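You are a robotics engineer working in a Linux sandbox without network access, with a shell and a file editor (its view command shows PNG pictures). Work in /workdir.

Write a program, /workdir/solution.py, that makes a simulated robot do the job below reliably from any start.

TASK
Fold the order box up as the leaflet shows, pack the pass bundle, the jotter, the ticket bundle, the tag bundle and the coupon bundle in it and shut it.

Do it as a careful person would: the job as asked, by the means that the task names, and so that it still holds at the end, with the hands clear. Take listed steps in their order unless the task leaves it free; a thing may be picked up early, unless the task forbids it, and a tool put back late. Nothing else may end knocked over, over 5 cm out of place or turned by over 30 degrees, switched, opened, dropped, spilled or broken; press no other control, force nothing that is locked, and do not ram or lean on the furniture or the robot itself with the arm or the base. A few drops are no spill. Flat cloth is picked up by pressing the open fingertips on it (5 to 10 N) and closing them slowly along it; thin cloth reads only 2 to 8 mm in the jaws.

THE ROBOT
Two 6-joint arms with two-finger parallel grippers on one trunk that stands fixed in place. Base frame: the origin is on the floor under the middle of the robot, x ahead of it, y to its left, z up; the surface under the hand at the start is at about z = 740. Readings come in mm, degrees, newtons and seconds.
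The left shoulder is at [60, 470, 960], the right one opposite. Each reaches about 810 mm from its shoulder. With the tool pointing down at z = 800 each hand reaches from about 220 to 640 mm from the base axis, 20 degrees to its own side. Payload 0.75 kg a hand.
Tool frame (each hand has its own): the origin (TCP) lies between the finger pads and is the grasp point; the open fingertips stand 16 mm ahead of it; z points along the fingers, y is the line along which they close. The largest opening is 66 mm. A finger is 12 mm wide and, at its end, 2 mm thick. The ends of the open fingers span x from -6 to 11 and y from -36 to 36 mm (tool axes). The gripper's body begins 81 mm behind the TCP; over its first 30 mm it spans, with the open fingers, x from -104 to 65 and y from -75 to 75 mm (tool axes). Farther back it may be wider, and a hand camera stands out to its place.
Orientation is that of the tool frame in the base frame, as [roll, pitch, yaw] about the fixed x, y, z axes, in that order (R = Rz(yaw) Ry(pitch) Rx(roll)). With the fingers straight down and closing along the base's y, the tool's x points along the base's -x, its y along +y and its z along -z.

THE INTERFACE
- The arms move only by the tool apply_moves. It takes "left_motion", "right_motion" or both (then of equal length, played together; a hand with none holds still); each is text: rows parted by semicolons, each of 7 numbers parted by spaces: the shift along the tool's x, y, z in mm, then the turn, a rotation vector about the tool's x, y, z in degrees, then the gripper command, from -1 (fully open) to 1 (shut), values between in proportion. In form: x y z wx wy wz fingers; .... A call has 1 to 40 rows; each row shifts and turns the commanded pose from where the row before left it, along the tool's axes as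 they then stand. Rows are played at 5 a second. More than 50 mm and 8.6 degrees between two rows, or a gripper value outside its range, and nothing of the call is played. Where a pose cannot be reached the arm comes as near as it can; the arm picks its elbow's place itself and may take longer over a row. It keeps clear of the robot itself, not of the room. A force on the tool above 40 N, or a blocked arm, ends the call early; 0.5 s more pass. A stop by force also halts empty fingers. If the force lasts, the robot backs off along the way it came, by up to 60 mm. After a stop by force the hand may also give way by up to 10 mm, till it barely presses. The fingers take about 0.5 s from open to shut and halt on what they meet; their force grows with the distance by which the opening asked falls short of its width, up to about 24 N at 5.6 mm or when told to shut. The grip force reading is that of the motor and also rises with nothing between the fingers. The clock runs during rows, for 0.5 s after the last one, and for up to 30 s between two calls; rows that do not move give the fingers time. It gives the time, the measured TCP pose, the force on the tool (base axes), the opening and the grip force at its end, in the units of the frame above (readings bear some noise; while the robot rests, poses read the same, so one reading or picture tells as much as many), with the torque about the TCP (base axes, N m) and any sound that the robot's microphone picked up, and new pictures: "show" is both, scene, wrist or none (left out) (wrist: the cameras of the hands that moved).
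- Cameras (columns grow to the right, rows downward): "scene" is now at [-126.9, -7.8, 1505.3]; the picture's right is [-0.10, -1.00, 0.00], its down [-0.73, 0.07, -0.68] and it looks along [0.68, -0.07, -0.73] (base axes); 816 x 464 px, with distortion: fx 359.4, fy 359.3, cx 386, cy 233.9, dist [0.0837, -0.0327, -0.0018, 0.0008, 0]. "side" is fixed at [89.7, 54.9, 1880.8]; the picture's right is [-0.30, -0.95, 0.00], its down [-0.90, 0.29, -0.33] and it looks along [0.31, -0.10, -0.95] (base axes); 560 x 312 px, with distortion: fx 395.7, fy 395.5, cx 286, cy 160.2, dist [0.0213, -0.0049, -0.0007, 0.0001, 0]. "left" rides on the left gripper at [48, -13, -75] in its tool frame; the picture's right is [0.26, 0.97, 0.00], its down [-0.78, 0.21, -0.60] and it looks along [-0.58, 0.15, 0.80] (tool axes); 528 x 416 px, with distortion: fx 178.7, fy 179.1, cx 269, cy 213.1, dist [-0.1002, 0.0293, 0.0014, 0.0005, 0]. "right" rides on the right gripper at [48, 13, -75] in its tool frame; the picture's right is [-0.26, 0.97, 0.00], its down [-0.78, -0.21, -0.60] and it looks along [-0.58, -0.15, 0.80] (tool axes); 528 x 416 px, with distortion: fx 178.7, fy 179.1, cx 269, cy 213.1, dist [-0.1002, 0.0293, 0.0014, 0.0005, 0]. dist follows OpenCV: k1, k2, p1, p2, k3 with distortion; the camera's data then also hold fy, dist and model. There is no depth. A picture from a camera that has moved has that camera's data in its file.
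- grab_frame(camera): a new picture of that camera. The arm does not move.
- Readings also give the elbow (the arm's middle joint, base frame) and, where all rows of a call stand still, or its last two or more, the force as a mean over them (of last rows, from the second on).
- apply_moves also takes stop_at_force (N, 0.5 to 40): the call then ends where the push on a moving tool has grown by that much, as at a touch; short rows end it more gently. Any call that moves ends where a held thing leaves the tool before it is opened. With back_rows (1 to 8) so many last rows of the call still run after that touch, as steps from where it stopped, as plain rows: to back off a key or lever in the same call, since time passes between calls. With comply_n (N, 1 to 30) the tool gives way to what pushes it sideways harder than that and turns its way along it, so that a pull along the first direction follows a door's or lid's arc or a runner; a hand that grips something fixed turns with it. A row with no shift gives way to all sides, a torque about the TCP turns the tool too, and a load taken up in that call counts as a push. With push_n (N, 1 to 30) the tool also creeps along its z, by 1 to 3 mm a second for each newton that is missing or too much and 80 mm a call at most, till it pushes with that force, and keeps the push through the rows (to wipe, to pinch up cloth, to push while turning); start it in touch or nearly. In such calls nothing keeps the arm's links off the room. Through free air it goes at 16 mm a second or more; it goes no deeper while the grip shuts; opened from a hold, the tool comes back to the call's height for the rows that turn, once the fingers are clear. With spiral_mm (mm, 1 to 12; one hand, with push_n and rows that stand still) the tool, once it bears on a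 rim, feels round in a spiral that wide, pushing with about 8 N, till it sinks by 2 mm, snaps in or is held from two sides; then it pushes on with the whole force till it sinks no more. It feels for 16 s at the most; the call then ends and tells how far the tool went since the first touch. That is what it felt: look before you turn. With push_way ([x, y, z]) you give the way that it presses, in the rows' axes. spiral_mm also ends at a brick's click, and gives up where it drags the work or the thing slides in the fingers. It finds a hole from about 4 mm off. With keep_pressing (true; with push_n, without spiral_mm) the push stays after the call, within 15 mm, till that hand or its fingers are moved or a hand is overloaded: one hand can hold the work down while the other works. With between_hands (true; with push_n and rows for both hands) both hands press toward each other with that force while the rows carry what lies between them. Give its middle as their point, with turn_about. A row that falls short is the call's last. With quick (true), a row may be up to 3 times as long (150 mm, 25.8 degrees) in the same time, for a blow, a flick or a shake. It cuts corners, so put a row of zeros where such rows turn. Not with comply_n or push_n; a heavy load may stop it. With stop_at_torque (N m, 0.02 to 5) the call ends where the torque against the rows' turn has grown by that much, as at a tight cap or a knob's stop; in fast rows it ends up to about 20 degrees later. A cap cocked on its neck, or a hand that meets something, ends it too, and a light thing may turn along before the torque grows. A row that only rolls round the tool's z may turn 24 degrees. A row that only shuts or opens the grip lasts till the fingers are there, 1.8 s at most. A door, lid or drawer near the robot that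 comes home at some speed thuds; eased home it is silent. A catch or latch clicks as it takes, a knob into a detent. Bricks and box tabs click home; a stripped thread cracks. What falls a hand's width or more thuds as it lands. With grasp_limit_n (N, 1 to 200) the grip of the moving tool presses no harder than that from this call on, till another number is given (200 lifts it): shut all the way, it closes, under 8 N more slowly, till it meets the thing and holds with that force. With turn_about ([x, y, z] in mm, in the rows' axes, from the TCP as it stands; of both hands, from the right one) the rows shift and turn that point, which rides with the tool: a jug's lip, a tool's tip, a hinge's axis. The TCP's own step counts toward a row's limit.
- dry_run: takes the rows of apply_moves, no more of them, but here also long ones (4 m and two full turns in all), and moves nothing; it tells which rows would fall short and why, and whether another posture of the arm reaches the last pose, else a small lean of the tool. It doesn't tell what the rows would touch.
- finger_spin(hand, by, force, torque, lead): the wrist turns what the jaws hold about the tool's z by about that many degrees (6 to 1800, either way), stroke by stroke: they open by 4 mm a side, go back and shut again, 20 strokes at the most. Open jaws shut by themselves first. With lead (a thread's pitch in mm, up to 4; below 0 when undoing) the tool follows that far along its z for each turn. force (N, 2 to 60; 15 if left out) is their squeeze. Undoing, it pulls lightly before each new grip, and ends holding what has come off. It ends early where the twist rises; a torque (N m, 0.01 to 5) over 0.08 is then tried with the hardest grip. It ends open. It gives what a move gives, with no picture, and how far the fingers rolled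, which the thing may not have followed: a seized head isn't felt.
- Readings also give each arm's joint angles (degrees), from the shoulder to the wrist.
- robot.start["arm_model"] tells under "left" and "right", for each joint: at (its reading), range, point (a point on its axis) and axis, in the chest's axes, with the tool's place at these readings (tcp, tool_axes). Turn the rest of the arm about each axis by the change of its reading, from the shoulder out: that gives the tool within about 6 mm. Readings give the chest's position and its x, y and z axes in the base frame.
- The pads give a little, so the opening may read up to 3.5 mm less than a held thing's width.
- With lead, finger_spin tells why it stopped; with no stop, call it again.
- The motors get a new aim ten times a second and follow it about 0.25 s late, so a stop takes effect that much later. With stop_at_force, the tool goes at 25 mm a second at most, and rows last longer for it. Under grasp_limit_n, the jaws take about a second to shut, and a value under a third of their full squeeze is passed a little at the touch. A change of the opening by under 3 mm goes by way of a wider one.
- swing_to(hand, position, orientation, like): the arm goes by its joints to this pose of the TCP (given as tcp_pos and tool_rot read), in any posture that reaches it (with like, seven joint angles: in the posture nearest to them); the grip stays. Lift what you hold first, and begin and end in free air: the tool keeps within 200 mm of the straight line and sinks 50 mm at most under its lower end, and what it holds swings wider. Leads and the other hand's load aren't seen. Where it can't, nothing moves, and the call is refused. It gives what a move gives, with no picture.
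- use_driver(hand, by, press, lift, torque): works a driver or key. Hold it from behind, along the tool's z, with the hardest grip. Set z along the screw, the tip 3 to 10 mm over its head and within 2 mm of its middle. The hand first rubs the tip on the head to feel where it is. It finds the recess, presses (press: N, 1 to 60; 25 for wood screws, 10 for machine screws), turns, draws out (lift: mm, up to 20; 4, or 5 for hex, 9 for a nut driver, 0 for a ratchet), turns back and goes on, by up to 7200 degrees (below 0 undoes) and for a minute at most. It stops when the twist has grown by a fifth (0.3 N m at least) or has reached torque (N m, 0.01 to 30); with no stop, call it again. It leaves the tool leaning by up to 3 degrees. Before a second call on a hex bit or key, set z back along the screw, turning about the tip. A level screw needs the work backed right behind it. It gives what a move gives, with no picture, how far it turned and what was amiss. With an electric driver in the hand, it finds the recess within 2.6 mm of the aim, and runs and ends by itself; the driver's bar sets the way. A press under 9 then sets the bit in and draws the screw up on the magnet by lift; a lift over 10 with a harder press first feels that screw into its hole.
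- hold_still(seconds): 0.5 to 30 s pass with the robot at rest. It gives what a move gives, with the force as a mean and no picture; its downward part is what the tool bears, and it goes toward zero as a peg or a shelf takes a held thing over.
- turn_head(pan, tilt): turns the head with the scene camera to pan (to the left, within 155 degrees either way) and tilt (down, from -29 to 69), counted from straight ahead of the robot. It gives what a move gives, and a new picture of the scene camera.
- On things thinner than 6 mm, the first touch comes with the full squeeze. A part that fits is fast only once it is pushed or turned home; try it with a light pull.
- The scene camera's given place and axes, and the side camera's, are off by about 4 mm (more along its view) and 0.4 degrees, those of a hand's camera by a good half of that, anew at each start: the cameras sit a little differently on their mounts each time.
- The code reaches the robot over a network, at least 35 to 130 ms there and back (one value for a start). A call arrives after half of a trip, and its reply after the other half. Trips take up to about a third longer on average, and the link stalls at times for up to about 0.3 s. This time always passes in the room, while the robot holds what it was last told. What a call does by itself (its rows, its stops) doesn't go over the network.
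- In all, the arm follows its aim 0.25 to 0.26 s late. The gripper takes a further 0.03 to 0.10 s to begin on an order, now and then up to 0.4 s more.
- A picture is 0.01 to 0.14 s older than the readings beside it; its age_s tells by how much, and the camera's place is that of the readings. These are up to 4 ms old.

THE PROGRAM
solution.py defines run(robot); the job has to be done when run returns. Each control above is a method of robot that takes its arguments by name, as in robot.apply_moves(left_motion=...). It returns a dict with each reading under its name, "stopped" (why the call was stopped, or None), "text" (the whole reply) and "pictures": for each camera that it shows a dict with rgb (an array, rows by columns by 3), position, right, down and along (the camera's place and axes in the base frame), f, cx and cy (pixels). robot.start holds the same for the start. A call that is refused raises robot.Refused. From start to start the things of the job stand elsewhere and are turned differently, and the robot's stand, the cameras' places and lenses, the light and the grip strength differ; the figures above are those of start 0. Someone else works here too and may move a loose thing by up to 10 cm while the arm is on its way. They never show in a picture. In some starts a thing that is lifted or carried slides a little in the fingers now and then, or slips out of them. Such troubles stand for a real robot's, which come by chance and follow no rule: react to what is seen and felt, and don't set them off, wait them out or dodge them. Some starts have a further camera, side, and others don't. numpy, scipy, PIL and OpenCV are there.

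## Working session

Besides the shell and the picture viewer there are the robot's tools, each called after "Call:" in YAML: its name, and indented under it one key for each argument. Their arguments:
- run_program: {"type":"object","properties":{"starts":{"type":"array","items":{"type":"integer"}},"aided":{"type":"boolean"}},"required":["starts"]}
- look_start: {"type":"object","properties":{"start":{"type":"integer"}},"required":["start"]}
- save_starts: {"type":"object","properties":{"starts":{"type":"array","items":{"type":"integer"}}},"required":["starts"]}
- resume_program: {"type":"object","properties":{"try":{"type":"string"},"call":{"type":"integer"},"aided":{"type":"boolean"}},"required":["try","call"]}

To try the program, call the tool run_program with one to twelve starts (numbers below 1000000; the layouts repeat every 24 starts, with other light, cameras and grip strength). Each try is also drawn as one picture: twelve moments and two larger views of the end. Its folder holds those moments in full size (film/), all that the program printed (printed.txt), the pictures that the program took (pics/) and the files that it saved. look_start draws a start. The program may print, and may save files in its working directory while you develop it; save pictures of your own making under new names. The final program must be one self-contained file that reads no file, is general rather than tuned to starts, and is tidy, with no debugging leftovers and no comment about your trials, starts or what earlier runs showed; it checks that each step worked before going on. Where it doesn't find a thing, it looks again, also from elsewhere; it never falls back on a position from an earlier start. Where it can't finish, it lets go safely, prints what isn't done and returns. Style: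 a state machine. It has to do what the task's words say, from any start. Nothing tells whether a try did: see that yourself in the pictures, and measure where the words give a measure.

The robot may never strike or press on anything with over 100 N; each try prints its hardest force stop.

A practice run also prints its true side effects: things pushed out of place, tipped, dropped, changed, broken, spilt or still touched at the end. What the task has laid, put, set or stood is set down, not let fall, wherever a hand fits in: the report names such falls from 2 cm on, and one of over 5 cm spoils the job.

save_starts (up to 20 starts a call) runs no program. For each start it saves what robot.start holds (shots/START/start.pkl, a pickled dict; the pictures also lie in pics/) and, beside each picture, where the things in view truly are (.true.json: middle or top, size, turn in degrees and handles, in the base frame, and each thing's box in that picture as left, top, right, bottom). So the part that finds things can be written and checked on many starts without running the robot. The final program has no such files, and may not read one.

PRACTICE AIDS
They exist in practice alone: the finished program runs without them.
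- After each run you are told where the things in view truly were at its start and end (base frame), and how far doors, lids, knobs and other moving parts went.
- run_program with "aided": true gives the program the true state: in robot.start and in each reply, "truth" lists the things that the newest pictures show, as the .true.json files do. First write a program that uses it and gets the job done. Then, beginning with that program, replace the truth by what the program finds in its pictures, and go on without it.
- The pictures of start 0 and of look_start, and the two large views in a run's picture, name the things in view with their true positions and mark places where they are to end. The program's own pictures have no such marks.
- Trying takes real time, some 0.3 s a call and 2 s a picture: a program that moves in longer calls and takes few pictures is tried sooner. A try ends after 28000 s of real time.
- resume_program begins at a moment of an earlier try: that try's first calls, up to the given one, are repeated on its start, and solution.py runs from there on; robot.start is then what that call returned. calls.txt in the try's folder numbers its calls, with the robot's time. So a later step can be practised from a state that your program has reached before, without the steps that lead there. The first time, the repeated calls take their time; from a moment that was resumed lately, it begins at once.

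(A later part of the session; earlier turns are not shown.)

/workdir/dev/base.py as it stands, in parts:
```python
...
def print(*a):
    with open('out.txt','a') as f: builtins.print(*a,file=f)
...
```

```bash
cd /workdir; cat src/c_vision.py
```

```text
# ------------------------------------------------------------------ seeing

class View:
    """One picture with its camera's data and the arms' readings."""

    def __init__(self, camera, picture, reply):
        self.camera = camera
        self.rgb = np.asarray(picture["rgb"])
        self.position = np.array(picture["position"], float)
        self.axes = np.array([picture["right"], picture["down"], picture["along"]], float).T
        self.focal = vec(picture["f"], picture.get("fy", picture["f"]))
        self.centre = vec(picture["cx"], picture["cy"])
        self.dist = picture.get("dist", [0] * 5)
        self.tools = {hand: read_pose(reply, hand) for hand in HANDS}
        self.joints = {hand: joint_angles(hand, *self.tools[hand]) for hand in HANDS}
        self.gaps = {hand: reply[hand + "_finger_gap"] for hand in HANDS}
        smooth = cv2.GaussianBlur(self.rgb.astype(np.float32), (0, 0), 0.7)
        self.light = smooth.mean(2)
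        self.warmth = (smooth[..., 0] - smooth[..., 2]) / (3 * self.light + 30)

    def project(self, pose, points):
        local = (points - pose[0]) @ pose[1]
        depth = np.maximum(local[..., 2], 1)
        x, y = local[..., 0] / depth, local[..., 1] / depth
        k1, k2, p1, p2, k3 = self.dist
        r2 = np.minimum(x * x + y * y, 5)
        scale = 1 + r2 * (k1 + r2 * (k2 + r2 * k3))
        u = x * scale + 2 * p1 * x * y + p2 * (r2 + 2 * x * x)
        v = y * scale + 2 * p2 * x * y + p1 * (r2 + 2 * y * y)
        return np.stack([u, v], -1) * self.focal + self.centre

    def shows(self, pose, points, border=4):
        pixels = self.project(pose, points)
        size = vec(*self.light.shape[::-1])
        ahead = unit(points - pose[0]) @ pose[1][:, 2] > 0.45
        return ahead & (pixels > border).all(-1) & (pixels < size - 1 - border).all(-1)


def sample(image, pixels):
    return map_coordinates(image, [pixels[..., 1], pixels[..., 0]], order=1, mode="nearest")


def hand_spheres(gap):
    """The gripper as spheres (x, y, z, radius) in its tool frame."""
    spheres = [(0, y, -93, 24) for y in (-60, -30, 0, 30, 60)]
    spheres += [(0, 0, z, 38) for z in (-120, -155, -190)]
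    spheres += [(-50, 0, -120, 24), (-84, 0, -116, 30)]
    for s in (-1, 1):
        for z in (13, 7, 0, -8, -17, -27, -38, -50, -65):
            taper = min(16 - z, 70) / 74
            spheres.append((3, s * (gap / 2 + 1 + 8 * taper), z, 5.5 + 15 * taper))
    return np.array(spheres, float)


PLACE, ANGLES = slice(0, 3), slice(3, 17)
ARM = {"left": slice(17, 26), "right": slice(26, 35)}
MOUNT = {"left": slice(35, 41), "right": slice(41, 47), "scene": slice(47, 53), "side": slice(53, 59)}
JITTER = vec(0.15, 0.15, 0.15, 0.06, 0.06, 0.06)
EDGE_NOISE, EDGE_BIAS = 0.8, 0.5


def slot(name):
    return 2 + NAMES.index(name)


class Estimate:
    """Box place, crease angles and the errors of arms and cameras, with their covariance.

    It is kept up to date by fitting the model's outline to the card's outline in pictures.
    """

    def __init__(self):
        self.x = np.zeros(59)
        spread = np.zeros(59)
        spread[PLACE] = 10, 10, 3
        spread[ANGLES] = 0.05
        for hand in HANDS:
            spread[ARM[hand]] = 1.2, 0.6, 0.6, 2.5, 2.5, 2.5, 1.5, 1.5, 1.2
            spread[MOUNT[hand]] = 1.5, 1.5, 2.5, 0.2, 0.2, 0.2
        for camera in ("scene", "side"):
            spread[MOUNT[camera]] = 3, 3, 6, 0.35, 0.35, 0.35
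        self.cov = np.diag(spread**2)

    def angle(self, name):
        return self.x[slot(name)]

    def suppose(self, name, angle, spread):
        """Take a crease to be at this angle, give or take the spread."""
        i = slot(name)
        self.x[i] = angle
        self.cov[i, :] = self.cov[:, i] = 0
        self.cov[i, i] = spread**2

    def loosen(self, shift, yaw):
        """Allow for the box having slid and turned."""
        self.cov[PLACE, PLACE] += np.diag([shift**2, shift**2, yaw**2])

    def frames(self, x=None):
        x = self.x if x is None else x
        return panel_frames(x[PLACE], x[ANGLES])

    def arm(self, hand, joints, x=None):
        """Where the tool and the joints truly are at these joint readings."""
        error = (self.x if x is None else x)[ARM[hand]]
        position, axes, points, _ = chain(hand, joints + error[:6])
        return position + error[6:], axes, points + error[6:]

    def reading(self, hand, position, axes):
        """The joint readings at which the tool truly has this pose."""
        error = self.x[ARM[hand]]
        return joint_angles(hand, position - error[6:], axes) - error[:6]

    def camera(self, view, x=None, jitter=np.zeros(6)):
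        x = self.x if x is None else x
        position, axes = view.position, view.axes
        if view.camera in HANDS:
            read_position, read_axes = view.tools[view.camera]
            true_position, true_axes, _ = self.arm(view.camera, view.joints[view.camera], x)
            change = true_axes @ read_axes.T
            position, axes = true_position + change @ (position - read_position), change @ axes
        error = x[MOUNT[view.camera]] + jitter
        return position + axes @ error[:3], axes @ turn(error[3:])

    def robot_hides(self, view, eye, points, margin):
        """Which points lie behind (or in line with) a part of the robot."""
        spheres = []
        for hand in HANDS:
            position, axes, joints = self.arm(hand, view.joints[hand])
            local = hand_spheres(view.gaps[hand])
            if hand == view.camera:
                local = local[local[:, 2] > -70]
            else:
                local = np.vstack([local, (50, 0, -80, 30)])
                local[:, 3] += margin
                for a, b in (joints[1:3], joints[2:4]):
                    spheres += [(*(a + (b - a) * t), 42 + margin) for t in np.linspace(0, 1, 8)]
            spheres += list(np.c_[position + local[:, :3] @ axes.T, local[:, 3] + 1])
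        spheres = np.array(spheres)
        centres = spheres[:, :3] - eye
        along = unit(points - eye) @ centres.T
        miss = (centres**2).sum(1) - along**2
        return ((along > 0) & (miss < spheres[:, 3]**2)).any(1)

    def outline(self, view, x, jitter, reach):
        """The model's edge points that this view should show against something other than card."""
        frames = self.frames(x)
        pose = self.camera(view, x, jitter)
        axes = np.array([frames[name][0] for name in NAMES])[RIM_PANEL]
        origins = np.array([frames[name][1] for name in NAMES])[RIM_PANEL]
        carry = lambda v: np.einsum("nij,nj->ni", axes, v)
        normals, faces = carry(RIM_NORMAL), axes[:, :, 2]
        sight = unit(pose[0] - origins - carry(RIM_POINT))
        facing, edge_on = (faces * sight).sum(1), (normals * sight).sum(1)
        local = RIM_POINT - np.outer(np.sign(facing * edge_on), UP) * CARD / 2
        points = origins + carry(local)
        tangents = np.cross(faces, normals)
        outward = unit(np.cross(tangents, sight))
        outward *= np.sign((outward * normals).sum(1))[:, None]
        keep = view.shows(pose, points)
        scale = np.linalg.norm(points - pose[0], axis=1)[:, None] / view.focal[0]
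        for step in (1.5, 2 + reach / 2):
            rays = unit(points + outward * (0.7 + scale * step) - pose[0])
            keep &= np.isinf(card_depth(frames, pose[0], rays))
        keep &= ~self.robot_hides(view, pose[0], points, 4 + reach / 2)
        keep &= (points[:, 0] - 180) * (pose[0][2] - 833) > (180 - pose[0][0]) * (833 - points[:, 2])
        pixels = view.project(pose, points)
        across = unit(view.project(pose, points + tangents) - pixels)[:, ::-1] * [1, -1]
        across *= np.sign((across * (view.project(pose, points + outward) - pixels)).sum(1))[:, None]
        return RIM_PANEL[keep], local[keep], pixels[keep], across[keep]

    @staticmethod
    def edge_offsets(view, pixels, across, reach):
        """How far out along each normal the card ends, and whether an edge was found there."""
        steps = np.arange(-reach - 1, reach + 1.01, 0.5)
        profile = sample(view.warmth, pixels[:, None] + steps[:, None] * across[:, None])
        drop = profile[:, :-4] - profile[:, 4:]
        steps = steps[2:-2]
        best = (drop * (1 - 0.4 * (steps / reach)**2)).argmax(1)
        peak = drop[np.arange(len(best)), best]
        weight = np.maximum(drop - 0.6 * peak[:, None], 0) * (abs(steps - steps[best, None]) <= 2)
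        offsets = (weight * steps).sum(1) / (weight.sum(1) + 1e-9) + EDGE_BIAS
        return offsets, (peak > 0.03) & (best > 0) & (best < len(steps) - 1)

    def fit(self, views, reaches=(8, 5, 3, 3)):
        """Fit the estimate to the views; gives the share of the outline that then matches."""
        size = len(self.x)
        total = size + 6 * len(views)
        prior = np.zeros((total, total))
        prior[:size, :size] = np.linalg.inv(self.cov)
        prior[size:, size:] = np.diag(np.tile(JITTER, len(views))**-2.0)
        mean = np.r_[self.x, np.zeros(total - size)]
        state = mean.copy()
        for reach in reaches:
            terms = [self.linearise(view, state, size + 6 * k, reach) for k, view in enumerate(views)]
            slopes, offsets, found = (np.concatenate(part) for part in zip(*terms))
            step = np.zeros(total)
            for width in (reach, reach / 2, reach / 4, max(reach / 6, 0.6)):
                misses = offsets - slopes @ step
                weights = found / (1 + (misses / width)**2)**2 / EDGE_NOISE**2
                information = prior + slopes.T @ (slopes * weights[:, None])
                step = np.linalg.solve(information, slopes.T @ (weights * offsets) + prior @ (mean - state))
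            state += step
            self.x = state[:size].copy()
        self.cov = np.linalg.inv(information)[:size, :size]
        self.misses = misses, found
        return np.mean(found & (abs(misses) < 1.5)) if len(found) else 0.0

    def linearise(self, view, state, first, reach):
        """Edge offsets in one view and their slopes by the state."""
        size, own = len(self.x), slice(first, first + 6)
        panel, local, pixels, across = self.outline(view, state[:size], state[own], reach)

        def placed(s):
            frames = self.frames(s)
            axes = np.array([frames[name][0] for name in NAMES])[panel]
            return np.array([frames[name][1] for name in NAMES])[panel] + np.einsum("nij,nj->ni", axes, local)

        points, pose = placed(state), self.camera(view, state, state[own])
        parts = [PLACE, ANGLES, MOUNT[view.camera], own, ARM.get(view.camera, slice(0, 0))]
        slopes = np.zeros((len(panel), len(state)))
        for i in np.r_[tuple(parts)]:
            nudged = state.copy()
            nudged[i] += 0.01
            if i < ANGLES.stop:
                moved = view.project(pose, placed(nudged))
            else:
                moved = view.project(self.camera(view, nudged, nudged[own]), points)
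            slopes[:, i] = ((moved - pixels) * across).sum(1) / 0.01
        return (slopes, *self.edge_offsets(view, pixels, across, reach))


def top_view(estimate, view, height, xs, ys):
    """The picture redrawn on a level plane (rows along x), and where the plane is seen."""
    points = np.stack([*np.meshgrid(xs, ys, indexing="ij"), np.full((len(xs), len(ys)), height)], -1)
    pose = estimate.camera(view)
    pixels = view.project(pose, points).astype(np.float32)
    seen = view.shows(pose, points, 1)
    seen &= ~estimate.robot_hides(view, pose[0], points.reshape(-1, 3), 8).reshape(seen.shape)
    seen &= (points[..., 0] - 180) * (pose[0][2] - 833) > (180 - pose[0][0]) * (833 - height)
    return cv2.remap(view.rgb, pixels[..., 0], pixels[..., 1], cv2.INTER_LINEAR).astype(np.float32), seen


def find_blank(estimate, view):
    """Place (x, y, yaw) of the flat blank in a wide view, and how well it matches (0 to 1)."""
    cell = 5.0
    xs, ys = np.arange(-200, 1100, cell), np.arange(-750, 750, cell)
    rgb, seen = top_view(estimate, view, TABLE + CARD, xs, ys)
    warmth = (rgb[..., 0] - rgb[..., 2]) / (rgb.sum(2) + 30)
    middle = seen & (abs(xs - 430) < 200)[:, None] & (abs(ys) < 450)
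    table, card = np.percentile(warmth[middle], (25, 88))
    vote = (np.clip((warmth - table) / (card - table), 0, 1) * 2 - 1) * seen
    grid = np.stack(np.meshgrid(*[np.arange(-80, 81) * cell] * 2, indexing="ij"), -1)
    best = (-1, None)
    for yaw in range(-180, 180, 4):
        flat = grid @ rz(yaw)[:2, :2]
        inside = np.any([panel.contains(flat, 1.5) for panel in PANELS.values()], 0).astype(np.uint8)
        shape = 2.0 * inside - cv2.dilate(inside, np.ones((9, 9), np.uint8))
        scores = cv2.matchTemplate(vote.astype(np.float32), shape.astype(np.float32), cv2.TM_CCORR)
        i, j = np.unravel_index(scores.argmax(), scores.shape)
        score = scores[i, j] / abs(shape).sum()
        if score > best[0]:
            best = score, vec(xs[i + 80], ys[j + 80], yaw)
    return best[1], best[0]
```

```bash
cd /workdir; cat src/d_arm.py src/e_steps.py
```

```text
# ------------------------------------------------------------------ moving

STIFFNESS = vec(1.0, 5.0, 3.5, 1.4, 1.8, 1.0)        # N m per degree
SAG = vec(0, 0.14, 0.14, 0.45, 0.45, 0)              # degrees per N m of weight
FRICTION = vec(0.14, 0.22, 0.12, 0.13, 0.13, 0.1)    # degrees of lag
LOAD_FRICTION = vec(0.08, 0.08, 0.08, 0.08, 0.08, 0)  # further degrees per N m


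class Trouble(Exception):
    """A step did not work out."""


class Pose:
    """A true tool pose, with the opening and the force that the fingertips are to exert."""

    def __init__(self, position, axes, gap, force=(0, 0, 0)):
        self.position = np.array(position, float)
        self.axes = axes
        self.gap = gap
        self.force = np.array(force, float)

    def but(self, shift=(0, 0, 0), gap=None, force=None):
        return Pose(self.position + shift, self.axes, self.gap if gap is None else gap,
                    self.force if force is None else force)

    def toward(self, other, t):
        axes = self.axes @ turn(rotvec(self.axes.T @ other.axes) * t)
        mix = lambda a, b: a + (b - a) * t
        return Pose(mix(self.position, other.position), axes, mix(self.gap, other.gap),
                    mix(self.force, other.force))

    def tip(self, finger=0):
        return self.position + self.axes @ tip_offset(self.gap, finger)


def tip_offset(gap, finger):
    """The end of a finger's pad (finger: -1, 1, or 0 for the middle) in the tool frame."""
    return vec(3, finger * gap / 2, FINGER_TIP)


def at_tip(point, axes, gap, finger=0, force=(0, 0, 0)):
    return Pose(point - axes @ tip_offset(gap, finger), axes, gap, force)


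def weight_torques(hand, q):
    position, tool, points, axes = chain(hand, q)
    masses = [(1, 0.8, points[1] * 0.35 + points[2] * 0.65), (2, 0.32, points[2] * 0.65 + points[3] * 0.35),
              (3, 0.41, points[2] * 0.17 + points[3] * 0.83), (4, 0.115, points[3] + tool[:, 2] * 45),
              (5, 0.6, position + tool @ vec(-8, 0, -100))]
    torques = np.zeros(6)
    for link, mass, centre in masses:
        torques[:link + 1] += (np.cross(centre - points, -0.00981 * mass * UP) * axes).sum(1)[:link + 1]
    return torques


class Arm:
    """Turns wanted true poses into rows, making up for sag, friction and give."""

    def __init__(self, hand, estimate):
        self.hand = hand
        self.estimate = estimate
        self.goal = self.command = self.strain = None
        self.drag = np.zeros(6)

    def aim(self, pose):
        """The pose to command so that the tool comes to the wanted one."""
        q = self.estimate.reading(self.hand, pose.position, pose.axes)
        position, tool, points, axes = chain(self.hand, q)
        levers = position + tool[:, 2] * FINGER_TIP - points
        push = (np.cross(levers, pose.force) * axes).sum(1) / 1000
        weight = weight_torques(self.hand, q)
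        strain = q + push / STIFFNESS
        if self.strain is not None:
            self.drag = np.clip(self.drag + (strain - self.strain) / 0.15, -1, 1)
        self.strain = strain
        lag = self.drag * (FRICTION + LOAD_FRICTION * abs(push - weight))
        return chain(self.hand, strain - SAG * weight + lag)[:2]

    def rows(self, pose):
        """One row to the pose, or more where one would be too long."""
        position, axes = self.aim(pose)
        start = Pose(*self.command, 0)
        count = 1 + int(max(np.linalg.norm(position - start.position) / 49,
                            np.linalg.norm(rotvec(start.axes.T @ axes)) / 8.4))
        grip = np.clip(1 - 2 * pose.gap / WIDEST, -1, 1)
        rows = []
        for k in range(1, count + 1):
            step = start.toward(Pose(position, axes, 0), k / count)
            before, frame = self.command
            rows.append(np.r_[(step.position - before) @ frame, rotvec(frame.T @ step.axes), grip])
            self.command = step.position, step.axes
        self.goal = pose
        return rows

    def route(self, poses, speed, spin):
        """The poses with steps filled in between them."""
        route, before = [], self.goal
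        for pose in poses:
            count = 1 + int(max(np.linalg.norm(pose.position - before.position) / speed,
                                np.linalg.norm(rotvec(before.axes.T @ pose.axes)) / spin,
                                np.linalg.norm(pose.force - before.force) / 6) - 1e-6)
            route += [before.toward(pose, k / count) for k in range(1, count + 1)]
            before = pose
        return route


class Rig:
    """The robot with its two arms, its cameras and what they have shown."""

    def __init__(self, robot):
        self.robot = robot
        self.reply = robot.start
        self.estimate = Estimate()
        self.arms = {hand: Arm(hand, self.estimate) for hand in HANDS}
        self.heard = ""

    def note(self, reply):
        self.reply = reply
        self.heard += reply["text"]
        return reply

    def now(self, hand):
        """The tool's true pose, from the newest reading."""
        joints = joint_angles(hand, *read_pose(self.reply, hand))
        return Pose(*self.estimate.arm(hand, joints)[:2], self.reply[hand + "_finger_gap"])

    def goal(self, hand):
        return self.arms[hand].goal

    def swing(self, hand, pose):
        """Go to a pose in free air by the joints, which also tells where the command stands."""
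        arm = self.arms[hand]
        arm.strain, arm.drag = None, np.zeros(6)
        position, axes = arm.command = arm.aim(pose)
        like = np.insert(joint_angles(hand, position, axes), 2, 0)
        if hand == "left":
            like *= (-1, 1, 1, 1, -1, 1, -1)
        orientation = Rotation.from_matrix(axes).as_euler("xyz", degrees=True)
        self.note(self.robot.swing_to(hand=hand, position=position.tolist(),
                                      orientation=orientation.tolist(), like=like.tolist()))
        arm.goal = pose.but(gap=self.reply[hand + "_finger_gap"])

    def move(self, ways, speed=30, spin=6, wait=0, may_stop=False, **options):
        """Take each hand through its list of poses; gives whether the move was stopped."""
        routes = {hand: self.arms[hand].route(poses, speed, spin) for hand, poses in ways.items()}
        for hand, route in routes.items():
            if min(reach_margin(hand, *chain(hand, self.estimate.reading(hand, p.position, p.axes))[:2])
                   for p in route) < 0.5:
                raise Trouble("a pose is out of the %s hand's reach" % hand)
        rows = {hand: [row for pose in route for row in self.arms[hand].rows(pose)]
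                for hand, route in routes.items()}
        length = max(map(len, rows.values())) + wait
        for own in rows.values():
            own += [np.r_[np.zeros(6), own[-1][6]]] * (length - len(own))
        for first in range(0, length, 40):
            motions = {hand + "_motion": ";".join(" ".join("%.4f" % v for v in row) for row in own[first:first + 40])
                       for hand, own in rows.items()}
            if self.note(self.robot.apply_moves(**motions, **options))["stopped"]:
                for hand in ways:
                    self.arms[hand].command = read_pose(self.reply, hand)
                    self.arms[hand].goal = self.now(hand)
                if may_stop:
                    return True
                raise Trouble("a move was stopped: %s" % self.reply["stopped"])
        return False

    def view(self, camera):
        reply = self.robot.grab_frame(camera=camera)
        return View(camera, reply["pictures"][camera], self.reply)


# ------------------------------------------------------------ common moves

SIDE_OF = {"left": 1, "right": -1}


def pointing(closing, lean=(0, 0, 0)):
    """Tool axes with y along the closing line, pointing down, then turned by the lean."""
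    y = unit(np.array(closing, float))
    return turn(lean) @ np.array([np.cross(y, -UP), y, -UP]).T


def rest_pose(hand):
    return Pose((330, SIDE_OF[hand] * 430, 1020), DOWN, WIDEST)


def box_axes(rig):
    return rz(rig.estimate.x[2])


def box_point(rig, x, y, z):
    return vec(*rig.estimate.x[:2], TABLE) + box_axes(rig) @ vec(x, y, z)


def looking(hand, target, distance, tilt, heading, roll=0):
    """A pose from which the hand's camera sees the target just beside the fingers."""
    axes = rz(heading) @ ry(-tilt) @ DOWN @ rz(roll)
    sight = axes @ unit(vec(-0.2, 0.08 * SIDE_OF[hand], 1))
    eye = target - sight * distance
    return Pose(eye - axes @ vec(48, -13 * SIDE_OF[hand], -75), axes, WIDEST)


def calibrate(rig):
    estimate = rig.estimate
    for hand in HANDS:
        rig.swing(hand, rest_pose(hand))
    view = rig.view("scene")
    estimate.x[PLACE], match = find_blank(estimate, view)
    say("blank", estimate.x[PLACE], match, estimate.fit([view]))
    views = [view]
    for hand in HANDS:
        s = SIDE_OF[hand]
        middle = box_point(rig, 0, 0, 0)
        for k, (x, y, distance, tilt, swivel, roll) in enumerate((
                (0, 90, 330, 10, 0, 0), (-40, 120, 230, 5, 0, 70), (40, 120, 230, 5, 0, -70),
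                (0, 110, 230, 35, 30, 0), (-60, 60, 230, 30, -35, 0))):
            target = box_point(rig, x, y if s > 0 else -y - 60, 0)
            d = target - SHOULDER[hand]
            pose = looking(hand, target, distance, tilt, np.arctan2(d[1], d[0]) / RAD + swivel, roll)
            rig.move({hand: [pose]}, wait=1)
            views.append(rig.view(hand))
            match = estimate.fit(views[-1:], (24, 16, 10, 5, 3, 3) if k < 2 else (12, 8, 5, 3, 3))
            say("  fit %.2f" % match, len(estimate.misses[0]), estimate.x[ARM[hand]], estimate.x[MOUNT[hand]][:3])
        rig.move({hand: [rest_pose(hand)]})


WORK_PLACE = vec(385, 30, 0)


def roominess(hand, poses):
    return min(reach_margin(hand, p.position, p.axes) for p in poses)


def easiest(hand, ways):
    """Of several lists of poses, the one that lies best within reach."""
    def ease(poses):
        roll = max(abs(joint_angles(hand, p.position, p.axes)[5]) for p in poses)
        lean = np.arccos(-poses[0].axes[2, 2]) / RAD
        return min(roominess(hand, poses), 6) - roll / 90 - lean / 12
    return max(ways, key=ease)


def resting_on(point, axes, gap, force):
    """The pose in which the lowest corner of the fingertips lies level with the point."""
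    return at_tip(point + UP * 5 * abs(axes[2, 0]), axes, gap, 0, (0, 0, -force))


def look(rig, *cameras, reaches=(8, 5, 3, 3)):
    match = rig.estimate.fit([rig.view(camera) for camera in cameras], reaches)
    say("  look %.2f" % match, len(rig.estimate.misses[0]), rig.estimate.x[:3],
        {str(n): round(rig.estimate.angle(n)) for n in NAMES[1:] if abs(rig.estimate.angle(n)) > 1})
    return match


def slide_box(rig, place):
    """Press a fingertip of each hand on the flat blank and slide it over the table to the place."""
    estimate = rig.estimate
    start = estimate.x[PLACE].copy()
    count = 2 + int(max(np.linalg.norm((place - start)[:2]) / 10, abs(place - start)[2] / 2.5))
    ways = {}
    for hand, y in (("left", 120), ("right", -200)):
        places = [start + (place - start) * t for t in np.linspace(0, 1, count)]
        points = [vec(*p[:2], TABLE) + rz(p[2]) @ vec(0, y, CARD) for p in places]
        d = np.mean(points, 0) - SHOULDER[hand]
        drag = unit(points[-1] - points[0]) * 3
        options = [[resting_on(point, rz(np.arctan2(d[1], d[0]) / RAD) @ ry(-lean) @ DOWN, 0, 10) for point in points]
                   for lean in (10, 20, 35)]
        poses = easiest(hand, options)
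        ways[hand] = [poses[0]] + [p.but(force=p.force + drag) for p in poses[1:]]
    first = {hand: poses[0].but(force=(0, 0, 0)) for hand, poses in ways.items()}
    last = {hand: poses[-1].but(force=(0, 0, 0)) for hand, poses in ways.items()}
    rig.move({hand: [pose.but(UP * 120), pose.but(UP * 15)] for hand, pose in first.items()})
    rig.move({hand: [first[hand], ways[hand][0]] for hand in HANDS}, speed=5)
    rig.move({hand: poses[1:] for hand, poses in ways.items()})
    lags = {hand: (last[hand].position - rig.now(hand).position) * (1, 1, 0) for hand in HANDS}
    rig.move({hand: [ways[hand][-1].but(lags[hand])] for hand in HANDS}, speed=4)
    rig.move({hand: [pose, pose.but(UP * 15)] for hand, pose in last.items()})
    estimate.x[PLACE] = place
    estimate.loosen(8, 3)
    rig.move({hand: [pose.but(UP * 120)] for hand, pose in last.items()}, wait=1)
    look(rig, "scene", *HANDS, reaches=(16, 10, 5, 3, 3))


def hinge_frame(rig, name, along):
    """A point on the crease, and the directions outward, along the crease and up off the parent."""
    panel = PANELS[name]
    axes, origin = rig.estimate.frames()[panel.parent]
    axis = axes @ panel.axis
    return origin + axes @ (panel.hinge + abs(panel.axis) * along), np.cross(axes[:, 2], axis), axis, axes[:, 2]


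def pinch_up(rig, hand, name, along, width, inset=6.0):
    """Stand one fingertip behind the crease, pinch the flat panel's edge with the other and tip it up."""
    hinge, out, axis, _ = hinge_frame(rig, name, along)
    span = width + inset

    def way(flip, pitch):
        foot = hinge - out * inset + UP * (CARD / 2 + 5 * abs(np.sin(pitch * RAD)))

        def pose(tilt, gap, force=0, height=0):
            axes = turn(axis * tilt) @ pointing(out * flip, out * pitch)
            return at_tip(foot + UP * height, axes, min(gap, WIDEST), -flip, (0, 0, -force))
        return [pose(-3, span + 7, 0, 100), pose(-3, span + 7, 0, 15), pose(-3, span + 7), pose(-3, span + 7, 22),
                pose(-3, span, 22), pose(-3, span - 6, 22), pose(15, span - 7.5, 22), pose(35, span - 9.5, 22),
                pose(35, span + 7, 15), pose(35, span + 7), pose(35, span + 7, 0, 20), pose(10, WIDEST, 0, 100)]

    poses = easiest(hand, [way(flip, pitch) for flip in (1, -1) for pitch in (0, 8, -8, 16, -16)])
    rig.move({hand: poses[:2]})
    rig.move({hand: poses[2:4]}, speed=4)
    rig.move({hand: poses[4:6]}, wait=1)
    rig.move({hand: poses[6:8]}, spin=5, may_stop=True)
    rig.view(hand)
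    rig.move({hand: poses[8:]}, wait=1)
    rig.estimate.suppose(name, 20, 10)
    rig.estimate.loosen(3, 1.5)
    look(rig, "scene", hand, reaches=(12, 8, 5, 3, 3))
```

```bash
cd /workdir; cat dev/harness.py dev/b.py dev/v.py dev/m.py dev/e5.py
```

```text
import builtins, pickle, base64, traceback
np.set_printoptions(precision=1,suppress=True,linewidth=200)
def say(*a):
    with open('out.txt','a') as f: builtins.print(*a,file=f)
class Logged:
    def __init__(s,robot): s.r=robot; s.start=robot.start; s.Refused=robot.Refused; s.n=0; s.rig=None; s.last=robot.start; s.truth={}
    def __getattr__(s,name):
        fn=getattr(s.r,name)
        def call(**kw):
            r=fn(**kw); s.n+=1
            if 'left_tcp_pos' in r: s.last=r
            d={k:v for k,v in {**s.last,**r}.items() if k!='pictures'}; d['n']=s.n; d['cams']={}; d['call']=name
            for c,p in (r.get('pictures') or {}).items():
                cv2.imwrite('c%03d_%s.png'%(s.n,c),p['rgb'][...,::-1]); d['cams'][c]={k:v for k,v in p.items() if k!='rgb'}
            g=s.rig; d['x']=g.estimate.x.copy()
            if d['cams']: d['cov']=g.estimate.cov.astype(np.float32)
            d['goal']={h:a.goal and vars(a.goal) for h,a in g.arms.items()}; d['cmd']={h:a.command for h,a in g.arms.items()}
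            with open('log.pkl','ab') as f: pickle.dump(d,f)
            extra=[l[:200] for l in r['text'].split('\n') if not l.startswith(('t:','left_','right_','chest','head','left joints','right joints'))]
            if name!='grab_frame':
              for h in HANDS:
                if h+'_motion' in kw or kw.get('hand')==h:
                    p,R,_=g.estimate.arm(h,joint_angles(h,*read_pose(r,h))); go=g.arms[h].goal; B=rz(g.estimate.x[2]); o=vec(*g.estimate.x[:2],TABLE)
                    if go: say(s.n,'t%.0f'%r['t'],h[0],'tip',(p+R@tip_offset(0,0)-o)@B,'err',(p-go.position)@B,'%.1f'%np.linalg.norm(rotvec(R@go.axes.T)),'F',np.array(r[h+'_wrist_force'])@B,'gap',r[h+'_finger_gap'],r[h+'_grip_force'],r['stopped'] or '',extra or '')
            if r.get('pictures') and 'truth' in r:
                t=r['truth']; th={x['name']:x for x in (t['things'] if isinstance(t,dict) else t)}; s.truth.update(th); b=th.get('order box')
                say('   TRUTH',s.n,list(d['cams']),b and (b['centre'],wrap(b['yaw']+180),b['tilt']),{n[10:].replace('right','near').replace('left','far'):x['now'] for n,x in th.items() if 'now' in x and abs(x['now'])>0.5})
            return r
        return call
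def mark(g,name,memo=None):
    st=dict(n=g.robot.n,name=name,x=g.estimate.x,cov=g.estimate.cov,memo=memo,reply={k:v for k,v in g.reply.items() if k!='pictures'},arms={h:dict(goal=a.goal and vars(a.goal),command=a.command,strain=a.strain,drag=a.drag) for h,a in g.arms.items()})
    with open('marks.pkl','ab') as f: pickle.dump(st,f)
    say('== MARK',name,'call',g.robot.n,'place',g.estimate.x[:3],{str(n):round(g.estimate.angle(n)) for n in NAMES[1:] if abs(g.estimate.angle(n))>1})
def restore(g):
    st=pickle.loads(base64.b64decode(RESUME)); g.robot.n=st['n']; g.estimate.x=st['x']; g.estimate.cov=st['cov']; g.reply=g.robot.last=st['reply']
    for h,a in st['arms'].items():
        vars(g.arms[h]).update(a); g.arms[h].goal=a['goal'] and Pose(**a['goal'])
    return st
def run(robot):
    L=Logged(robot); g=Rig(L); L.rig=g
    st=restore(g) if RESUME else None
    try: experiment(g,st)
    except Exception: say(traceback.format_exc()[-900:])
def clearance(pl,pr):
    S=[]
    for p in (pl,pr):
        l=np.vstack([hand_spheres(p.gap),(50,0,-80,26)]); S.append(np.c_[p.position+l[:,:3]@p.axes.T,l[:,3]])
    return (np.linalg.norm(S[0][:,None,:3]-S[1][None,:,:3],axis=2)-S[0][:,3:]-S[1][:,3]).min()
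#!/usr/bin/env python3
"b.py EXP.py [run markname]"
import sys,glob,os,base64; sys.path.insert(0,'/workdir/dev')
from v import *
res=None
if len(sys.argv)>2:
    d=rundir(sys.argv[2]); ms=[]
    with open(d+'/marks.pkl','rb') as f:
        while True:
            try: ms.append(pickle.load(f))
            except EOFError: break
    m=[m for m in ms if m['name']==sys.argv[3] or str(m['n'])==sys.argv[3]][-1]; res=base64.b64encode(pickle.dumps(m)).decode(); print('resume',os.path.basename(d),m['n'])
src=''.join(open(f).read() for f in sorted(glob.glob('/workdir/src/[a-y]_*.py')))+'RESUME=%r\n'%(res,)+open('/workdir/dev/harness.py').read()+open('/workdir/dev/'+sys.argv[1]).read()
compile(src,'solution.py','exec')
open('/workdir/solution.py','w').write(src)
import json,pickle,glob,sys,time
from PIL import Image
for _f in ('a_geom','b_box','c_vision'): exec(compile(open('/workdir/src/%s.py'%_f).read(),_f,'exec'))
np.set_printoptions(precision=1,suppress=True,linewidth=200)
def truth(s):
    th={}
    for c in ['scene','left','right','side']:
        try: d=json.load(open(f'/workdir/shots/{s}/pics/000_{c}.true.json'))
        except Exception as e: continue
        for t in d['things']: th[t['name']]=t
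    return th
def rundir(n):
    if str(n).isdigit(): return sorted(glob.glob(f'/workdir/runs/{int(n):03d}_*'))[0]
    if ':' in n: a,b=n.split(':'); return f'/workdir/runs/{int(a):03d}_start{b}'
    return n
def loadlog(n):
    out={}
    with open(rundir(n)+'/log.pkl','rb') as f:
        while True:
            try: d=pickle.load(f); out[d['n']]=d
            except EOFError: break
    return out
def logview(n,d,cam):
    c=dict(d['cams'][cam]); c['rgb']=np.array(Image.open(rundir(n)+'/c%03d_%s.png'%(d['n'],cam)).convert('RGB')); return View(cam,c,d)
def startview(s,cam):
    st=pickle.load(open('/workdir/shots/%d/start.pkl'%s,'rb')); return View(cam,st['pictures'][cam],st)
def overlay(E,v,k=2):
    im=cv2.resize(v.rgb,None,fx=k,fy=k,interpolation=cv2.INTER_CUBIC)
    pn,loc,px,ac=E.outline(v,E.x,np.zeros(6),3); off,f=E.edge_offsets(v,px,ac,3)
    for p,o,g in zip(px,off,f): cv2.circle(im,tuple(int(a*k+k/2) for a in p),1,(0,255,0) if g and abs(o)<1.5 else (255,0,0),-1)
    return im
#!/usr/bin/env python3
"""m.py RUN name1 name2 ... : montage; scene pics are cropped"""
import sys,glob,os
from PIL import Image, ImageDraw
run=sys.argv[1]
d=sorted(glob.glob(f'/workdir/runs/{int(run):03d}_*'))[0] if run.isdigit() else run
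crop=(230,130,610,400); ims=[]; cols=3; S=(528,416)
for n in sys.argv[2:]:
    if n.startswith('crop='): crop=tuple(map(int,n[5:].split(','))); continue
    if n.startswith('cols='): cols=int(n[5:]); continue
    if n.startswith('size='): S=tuple(map(int,n[5:].split(','))); continue
    k=n.rstrip('slrd'); 
    for ch in n[len(k):]:
        cam={'s':'scene','l':'left','r':'right','d':'side'}[ch]
        f=(glob.glob(f'{d}/**/c{int(k):03d}_{cam}.png',recursive=True)+['none'])[0]
        if not os.path.exists(f): print('no',f); continue
        im=Image.open(f).convert('RGB')
        if cam=='scene': im=im.crop(crop)
        elif cam in('left','right'): im=im.rotate(180)
        im=im.resize(S,Image.LANCZOS).point(lambda v:int(255*(v/255)**0.8))
        ImageDraw.Draw(im).text((3,3),f'{k} {cam}',fill=(255,0,0)); ims.append(im)
W=Image.new('RGB',(S[0]*min(cols,len(ims)),S[1]*((len(ims)+cols-1)//cols)))
for i,im in enumerate(ims): W.paste(im,(i%cols*S[0],i//cols*S[1]))
W.save('/workdir/pics/m.png')
def sweep(g,hand,name,along,width,a0,a1,pitch):
    hinge,out,axis,up=hinge_frame(g,name,along)
    def way(flip):
        axes=pointing(out*flip,out*pitch); poses=[]
        for a in [a0,*np.arange(a0+6,a1,8),a1]:
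            d=turn(axis*a)@out; n=-turn(axis*a)@up
            if a<105: p=hinge+d*(width-(2 if a<60 else 0))+n*1.5-up*11+out*5
            else: p=hinge+d*(width-11)+n*2.5+out*2
            poses.append(at_tip(p,axes,0))
        return [poses[0].but(out*8+UP*60),poses[0].but(out*8)]+poses
    return easiest(hand,[way(1),way(-1)])
def experiment(g,st):
    E=g.estimate
    B=box_axes(g)
    hold=resting_on(box_point(g,-55,0,3),B@rx(15)@ry(-15)@pointing((0,-1,0)),30,22)
    P=sweep(g,'left',('side',FAR),40,51,E.angle(('side',FAR)),178,0); P2=[sweep(g,'left',('side',FAR),40,51,E.angle(('side',FAR)),178,p) for p in (-22,22)]
    P=max(P2,key=lambda p:roominess('left',p))
    say('room',roominess('left',P),roominess('right',[hold]),min(clearance(p,hold) for p in P))
    free=hold.but(force=(0,0,0))
    g.move({'right':[free.but(UP*100),free.but(UP*15)],'left':P[:2]})
    g.move({'right':[free,hold]},speed=4)
    for i in range(2,len(P),3):
        g.move({'left':P[i:i+3]},speed=8); g.view('left')
    g.move({'left':[P[-1].but(force=(0,0,-15))]}); g.view('left'); g.view('scene')
    g.move({'left':P[::-1][:12]+[P[-12].but(B@vec(20,0,0)),P[-12].but(B@vec(20,0,60))]},speed=10); g.view('left'); mark(g,'swept')
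    g.move({'left':[at_tip(box_point(g,70,25,90),P[0].axes,0),at_tip(box_point(g,70,25,38),P[0].axes,0)]})
    for a in (60,30,5):
        g.move({'left':[at_tip(box_point(g,96.5+38*np.cos(b*RAD)-4,25,3+38*np.sin(b*RAD)),P[0].axes,0) for b in (a+20,a+10,a)]},speed=8); g.view('left')
    g.move({'left':[at_tip(box_point(g,96.5+38*np.cos(b*RAD)-4,25,3+38*np.sin(b*RAD)),P[0].axes,0) for b in (20,40,60,80,100,120)]},speed=8); g.view('left')
```

View /workdir/start0/pics/000_scene.png

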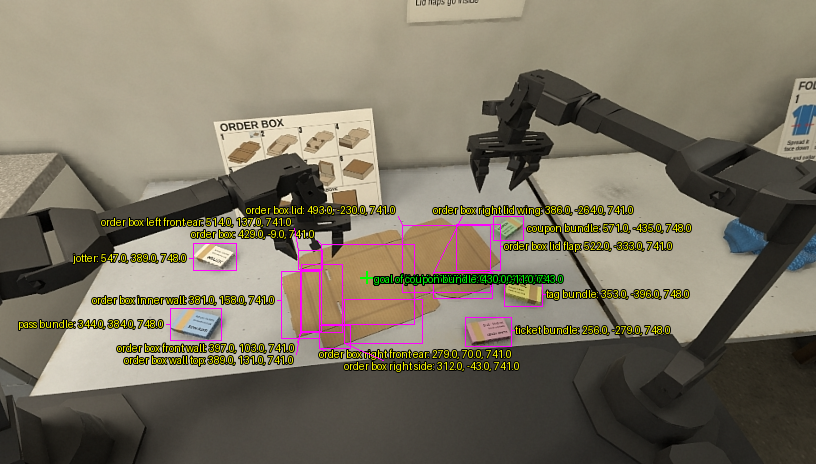

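```bash
cd /workdir; cat runs/020*/out.txt | cut -c1-260; ls pics runs; python3 - <<'E'
import json
d=json.load(open('/workdir/shots/2/pics/000_scene.true.json'))
for t in d['things']: print(json.dumps(t)[:420])
print([k for k in d])
E
```

```text
room 8.066699523133295 23.97251665430644 49.84158928949603
43 t77 l tip [156.7  43.2   2.8] err [-0.7  3.1  2.1] 0.6 F [-6.8  5.1  9.3] gap 0.0 25.8  
43 t77 r tip [-56.7  -1.8  16.8] err [-1.6 -1.7 -2.4] 0.8 F [-1.5 -2.4  2.1] gap 30.0 0.2  
44 t79 r tip [-55.3   0.1   7.6] err [-0.3  0.1  3.4] 0.3 F [-1.2 -0.1 15.4] gap 29.4 0.1  ["right hand out of reach, approached as far as the arm can: row 7 (row 7: the arm would meet the robot's body; short by 13.0 mm and 2.0 degrees)"]
45 t80 l tip [149.8  44.5  11.7] err [ 4.   4.6 -0.4] 0.8 F [12.  -7.4 -4.8] gap 0.0 25.4  
   TRUTH 46 ['left'] ([393.0, 41.0, 741.0], 3.0, 0) {'far side': 18.9, 'wall top': 0.9}
47 t81 l tip [140.9  47.2  28.1] err [7.8 7.3 0. ] 1.0 F [13.9 -6.9  0.3] gap 0.0 25.2  
   TRUTH 48 ['left'] ([392.0, 42.0, 741.0], 4.0, 0) {'far side': 29.9, 'wall top': 0.9}
49 t82 l tip [115.1  40.2  40.5] err [-0.4  0.1  0.9] 0.2 F [ 8.5 -6.7 -3.3] gap 0.0 25.9  
   TRUTH 50 ['left'] ([391.0, 42.0, 741.0], 4.0, 0) {'far side': 14.8, 'wall top': 0.9}
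51 t84 l tip [94.3 39.1 41.5] err [ 0.  -0.9  0.5] 0.2 F [ 7.9 -6.8 -3.1] gap 0.0 25.7  
   TRUTH 52 ['left'] ([391.0, 42.0, 741.0], 4.0, 0) {'far side': 14.8, 'wall top': 0.9}
53 t85 l tip [78.7 40.3 36.7] err [0.4 0.3 0.6] 0.3 F [ 6.7 -5.4 -2.6] gap 0.0 25.9  
   TRUTH 54 ['left'] ([391.0, 42.0, 741.0], 4.0, 0) {'far side': 14.8, 'wall top': 0.9}
55 t86 l tip [65.1 40.7 23.8] err [-0.9  0.8 -1.1] 0.1 F [ 6.3 -5.  -3.5] gap 0.0 25.7  
   TRUTH 56 ['left'] ([391.0, 42.0, 741.0], 4.0, 0) {'far side': 14.8, 'wall top': 0.9}
57 t88 l tip [58.6 40.7  9.3] err [-0.7  0.6 -0.4] 0.1 F [-0.9  1.5  2.1] gap 0.0 25.2  
   TRUTH 58 ['left'] ([391.0, 42.0, 741.0], 4.0, 0) {'far side': 14.8, 'wall top': 0.9}
59 t88 l tip [57.6 40.9  5.7] err [-1.   0.9  0.3] 0.3 F [1.  1.3 3.7] gap 0.0 25.8  
   TRUTH 60 ['left'] ([391.0, 42.0, 741.0], 4.0, 0) {'far side': 14.8, 'wall top': 0.9}
61 t90 l tip [57.7 40.9  5.4] err [-1.  1.  0.] 0.2 F [ 5.9 -7.  13.9] gap 0.0 25.8  
   TRUTH 62 ['left'] ([391.0, 42.0, 741.0], 4.0, 0) {'far side': 14.8, 'wall top': 0.9}
   TRUTH 63 ['scene'] ([391.0, 42.0, 741.0], 4.0, 0) {'far side': 14.8, 'wall top': 0.9}
64 t95 l tip [120.7  40.2 100.1] err [-0.7  0.1 -1.5] 0.3 F [ 0.2  0.3 -3. ] gap 0.0 25.9  
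   TRUTH 65 ['left'] ([391.0, 42.0, 741.0], 4.0, 0) {'far side': 14.8, 'wall top': 0.9}
== MARK swept call 65 place [390.6  35.1   2.6] {"('side', 1)": 14}
66 t96 l tip [68.2 23.3 37.9] err [-1.8 -1.7 -0.1] 0.5 F [ 0.2 -0.8  1.9] gap 0.0 25.6  
67 t98 l tip [109.9  23.9  36.4] err [-1.5 -1.1  0.5] 0.3 F [-8.   6.6  1.5] gap 0.0 25.8  
   TRUTH 68 ['left'] ([391.0, 42.0, 741.0], 4.0, 0) {'far side': 14.8, 'wall top': 0.9}
69 t99 l tip [123.4  24.8  22. ] err [-2.  -0.3  0. ] 0.3 F [-8.1  6.4  1.3] gap 0.0 26.4  
   TRUTH 70 ['left'] ([391.0, 42.0, 741.0], 4.0, 0) {'far side': 14.8, 'wall top': 0.9}
71 t101 l tip [128.6  23.5   8.5] err [-1.7 -1.5  2.2] 0.4 F [-8.8  6.5  4.5] gap 0.0 25.3  
   TRUTH 72 ['left'] ([391.0, 42.0, 741.0], 4.0, 0) {'far side': 4.3, 'wall top': 0.9}
73 t104 l tip [72.3 24.4 36.7] err [-1.2 -0.6  0.8] 0.3 F [ 5.8 -6.4 -3.6] gap 0.0 25.7  
   TRUTH 74 ['left'] ([391.0, 42.0, 741.0], 4.0, 0) {'far side': 11.3, 'wall top': 0.9}
pics:
a.png
all0.png
all1.png
b.png
m.png

runs:
002_start1
004_start0
005_start15
006_start15
007_start15
008_start15
009_start15
010_start15
011_start15
012_start2
013_start2
013_start23
013_start7
014_start2
015_start2
016_start2
017_start2
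018_start2
019_start2
020_start2
{"name": "order box", "centre": [411.0, 80.0, 741.0], "size": [193.0, 183.0, 3.0], "yaw": -172.0, "tilt": 0, "foot_top_z": [740.0, 743.0], "box": [360, 275, 427, 332]}
{"name": "pass bundle", "centre": [373.0, 376.0, 748.0], "size": [89.0, 51.0, 16.0], "yaw": -28.0, "tilt": 0, "foot_top_z": [740.0, 756.0], "box": [273, 282, 310, 315]}
{"name": "order box inside", "top": [411.0, 78.0, 743.0], "size": [166.0, 146.0], "yaw": -172.0}
{"name": "jotter", "centre": [561.0, 384.0, 748.0], "size": [89.0, 51.0, 16.0], "yaw": 42.0, "tilt": 0, "foot_top_z": [740.0, 756.0], "box": [298, 240, 324, 264]}
{"name": "ticket bundle", "centre": [626.0, -300.0, 748.0], "size": [90.0, 45.0, 16.0], "yaw": -62.0, "tilt": 0, "foot_top_z": [740.0, 756.0], "box": [502, 257, 515, 271]}
{"name": "tag bundle", "centre": [332.0, -444.0, 748.0], "size": [80.0, 45.0, 16.0], "yaw": 96.0, "tilt": 0, "foot_top_z": [740.0, 756.0], "box": [577, 344, 623, 367]}
{"name": "coupon bundle", "centre": [509.0, -386.0, 748.0], "size": [80.0, 40.0, 16.0], "yaw": -136.0, "tilt": 0, "foot_top_z": [740.0, 756.0], "box": [538, 280, 574, 309]}
{"name": "order box right lid wing", "centre": [332.0, -166.0, 741.0], "handles": [[318.0, -180.0, 741.0]], "moves": "turns", "axis": [-0.14, 0.99, 0.0], "pivot": [351.0, -160.0, 741.0], "now": 0.0, "shut_open": [90.0, 0.0], "box": [449, 330, 509, 348]}
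{"name": "order box right front ear", "centre": [274.0, 180.0, 741.0], "handles": [[275.0, 203.0, 741.0]], "moves": "turns", "axis": [0.99, 0.14, 0.0], "pivot": [277.0, 150.0, 741.0], "now": -0.0, "shut_open": [90.0, 0.0], "box": [337, 331, 361, 348]}
{"name": "order box right back ear", "centre": [306.0, -52.0, 741.0], "handles": [[313.0, -74.0, 741.0]], "moves": "turns", "axis": [-0.99, -0.14, 0.0], "pivot": [301.0, -24.0, 741.0], "now": 0.0, "shut_open": [90.0, 0.0], "box": [426, 333, 450, 350]}
{"name": "order box right side", "centre": [289.0, 63.0, 741.0], "moves": "turns", "axis": [-0.14, 0.99, 0.0], "pivot": [315.0, 67.0, 741.0], "now": 0.0, "shut_open": [90.0, 0.0], "box": [359, 330, 428, 350]}
{"name": "order box front wall", "centre": [394.0, 196.0, 741.0], "moves": "turns", "axis": [0.99, 0.14, 0.0], "pivot": [398.0, 171.0, 741.0], "now": -0.0, "shut_open": [90.0, 0.0], "box": [340, 274, 364, 331]}
{"name": "order box lid", "centre": [442.0, -147.0, 741.0], "moves": "turns", "axis": [-0.99, -0.14, 0.0], "pivot": [430.0, -61.0, 741.0], "now": 0.0, "shut_open": [90.0, 0.0], "box": [439, 277, 512, 333]}
{"name": "order box wall top", "centre": [390.0, 225.0, 741.0], "moves": "turns", "axis": [0.99, 0.14, 0.0], "pivot": [391.0, 221.0, 741.0], "now": -0.0, "shut_open": [90.0, 0.0], "box": [339, 275, 348, 329]}
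{"name": "order box back wall", "centre": [427.0, -36.0, 741.0], "moves": "turns", "axis": [-0.99, -0.14, 0.0], "pivot": [423.0, -11.0, 741.0], "now": -0.0, "shut_open": [90.0, 0.0], "box": [422, 276, 446, 333]}
{"name": "order box inner wall", "centre": [387.0, 253.0, 741.0], "handles": [[384.0, 270.0, 741.0]], "moves": "turns", "axis": [0.99, 0.14, 0.0], "pivot": [390.0, 228.0, 741.0], "now": -0.0, "shut_open": [90.0, 0.0], "box": [321, 275, 347, 329]}
['time_s', 'things']
```

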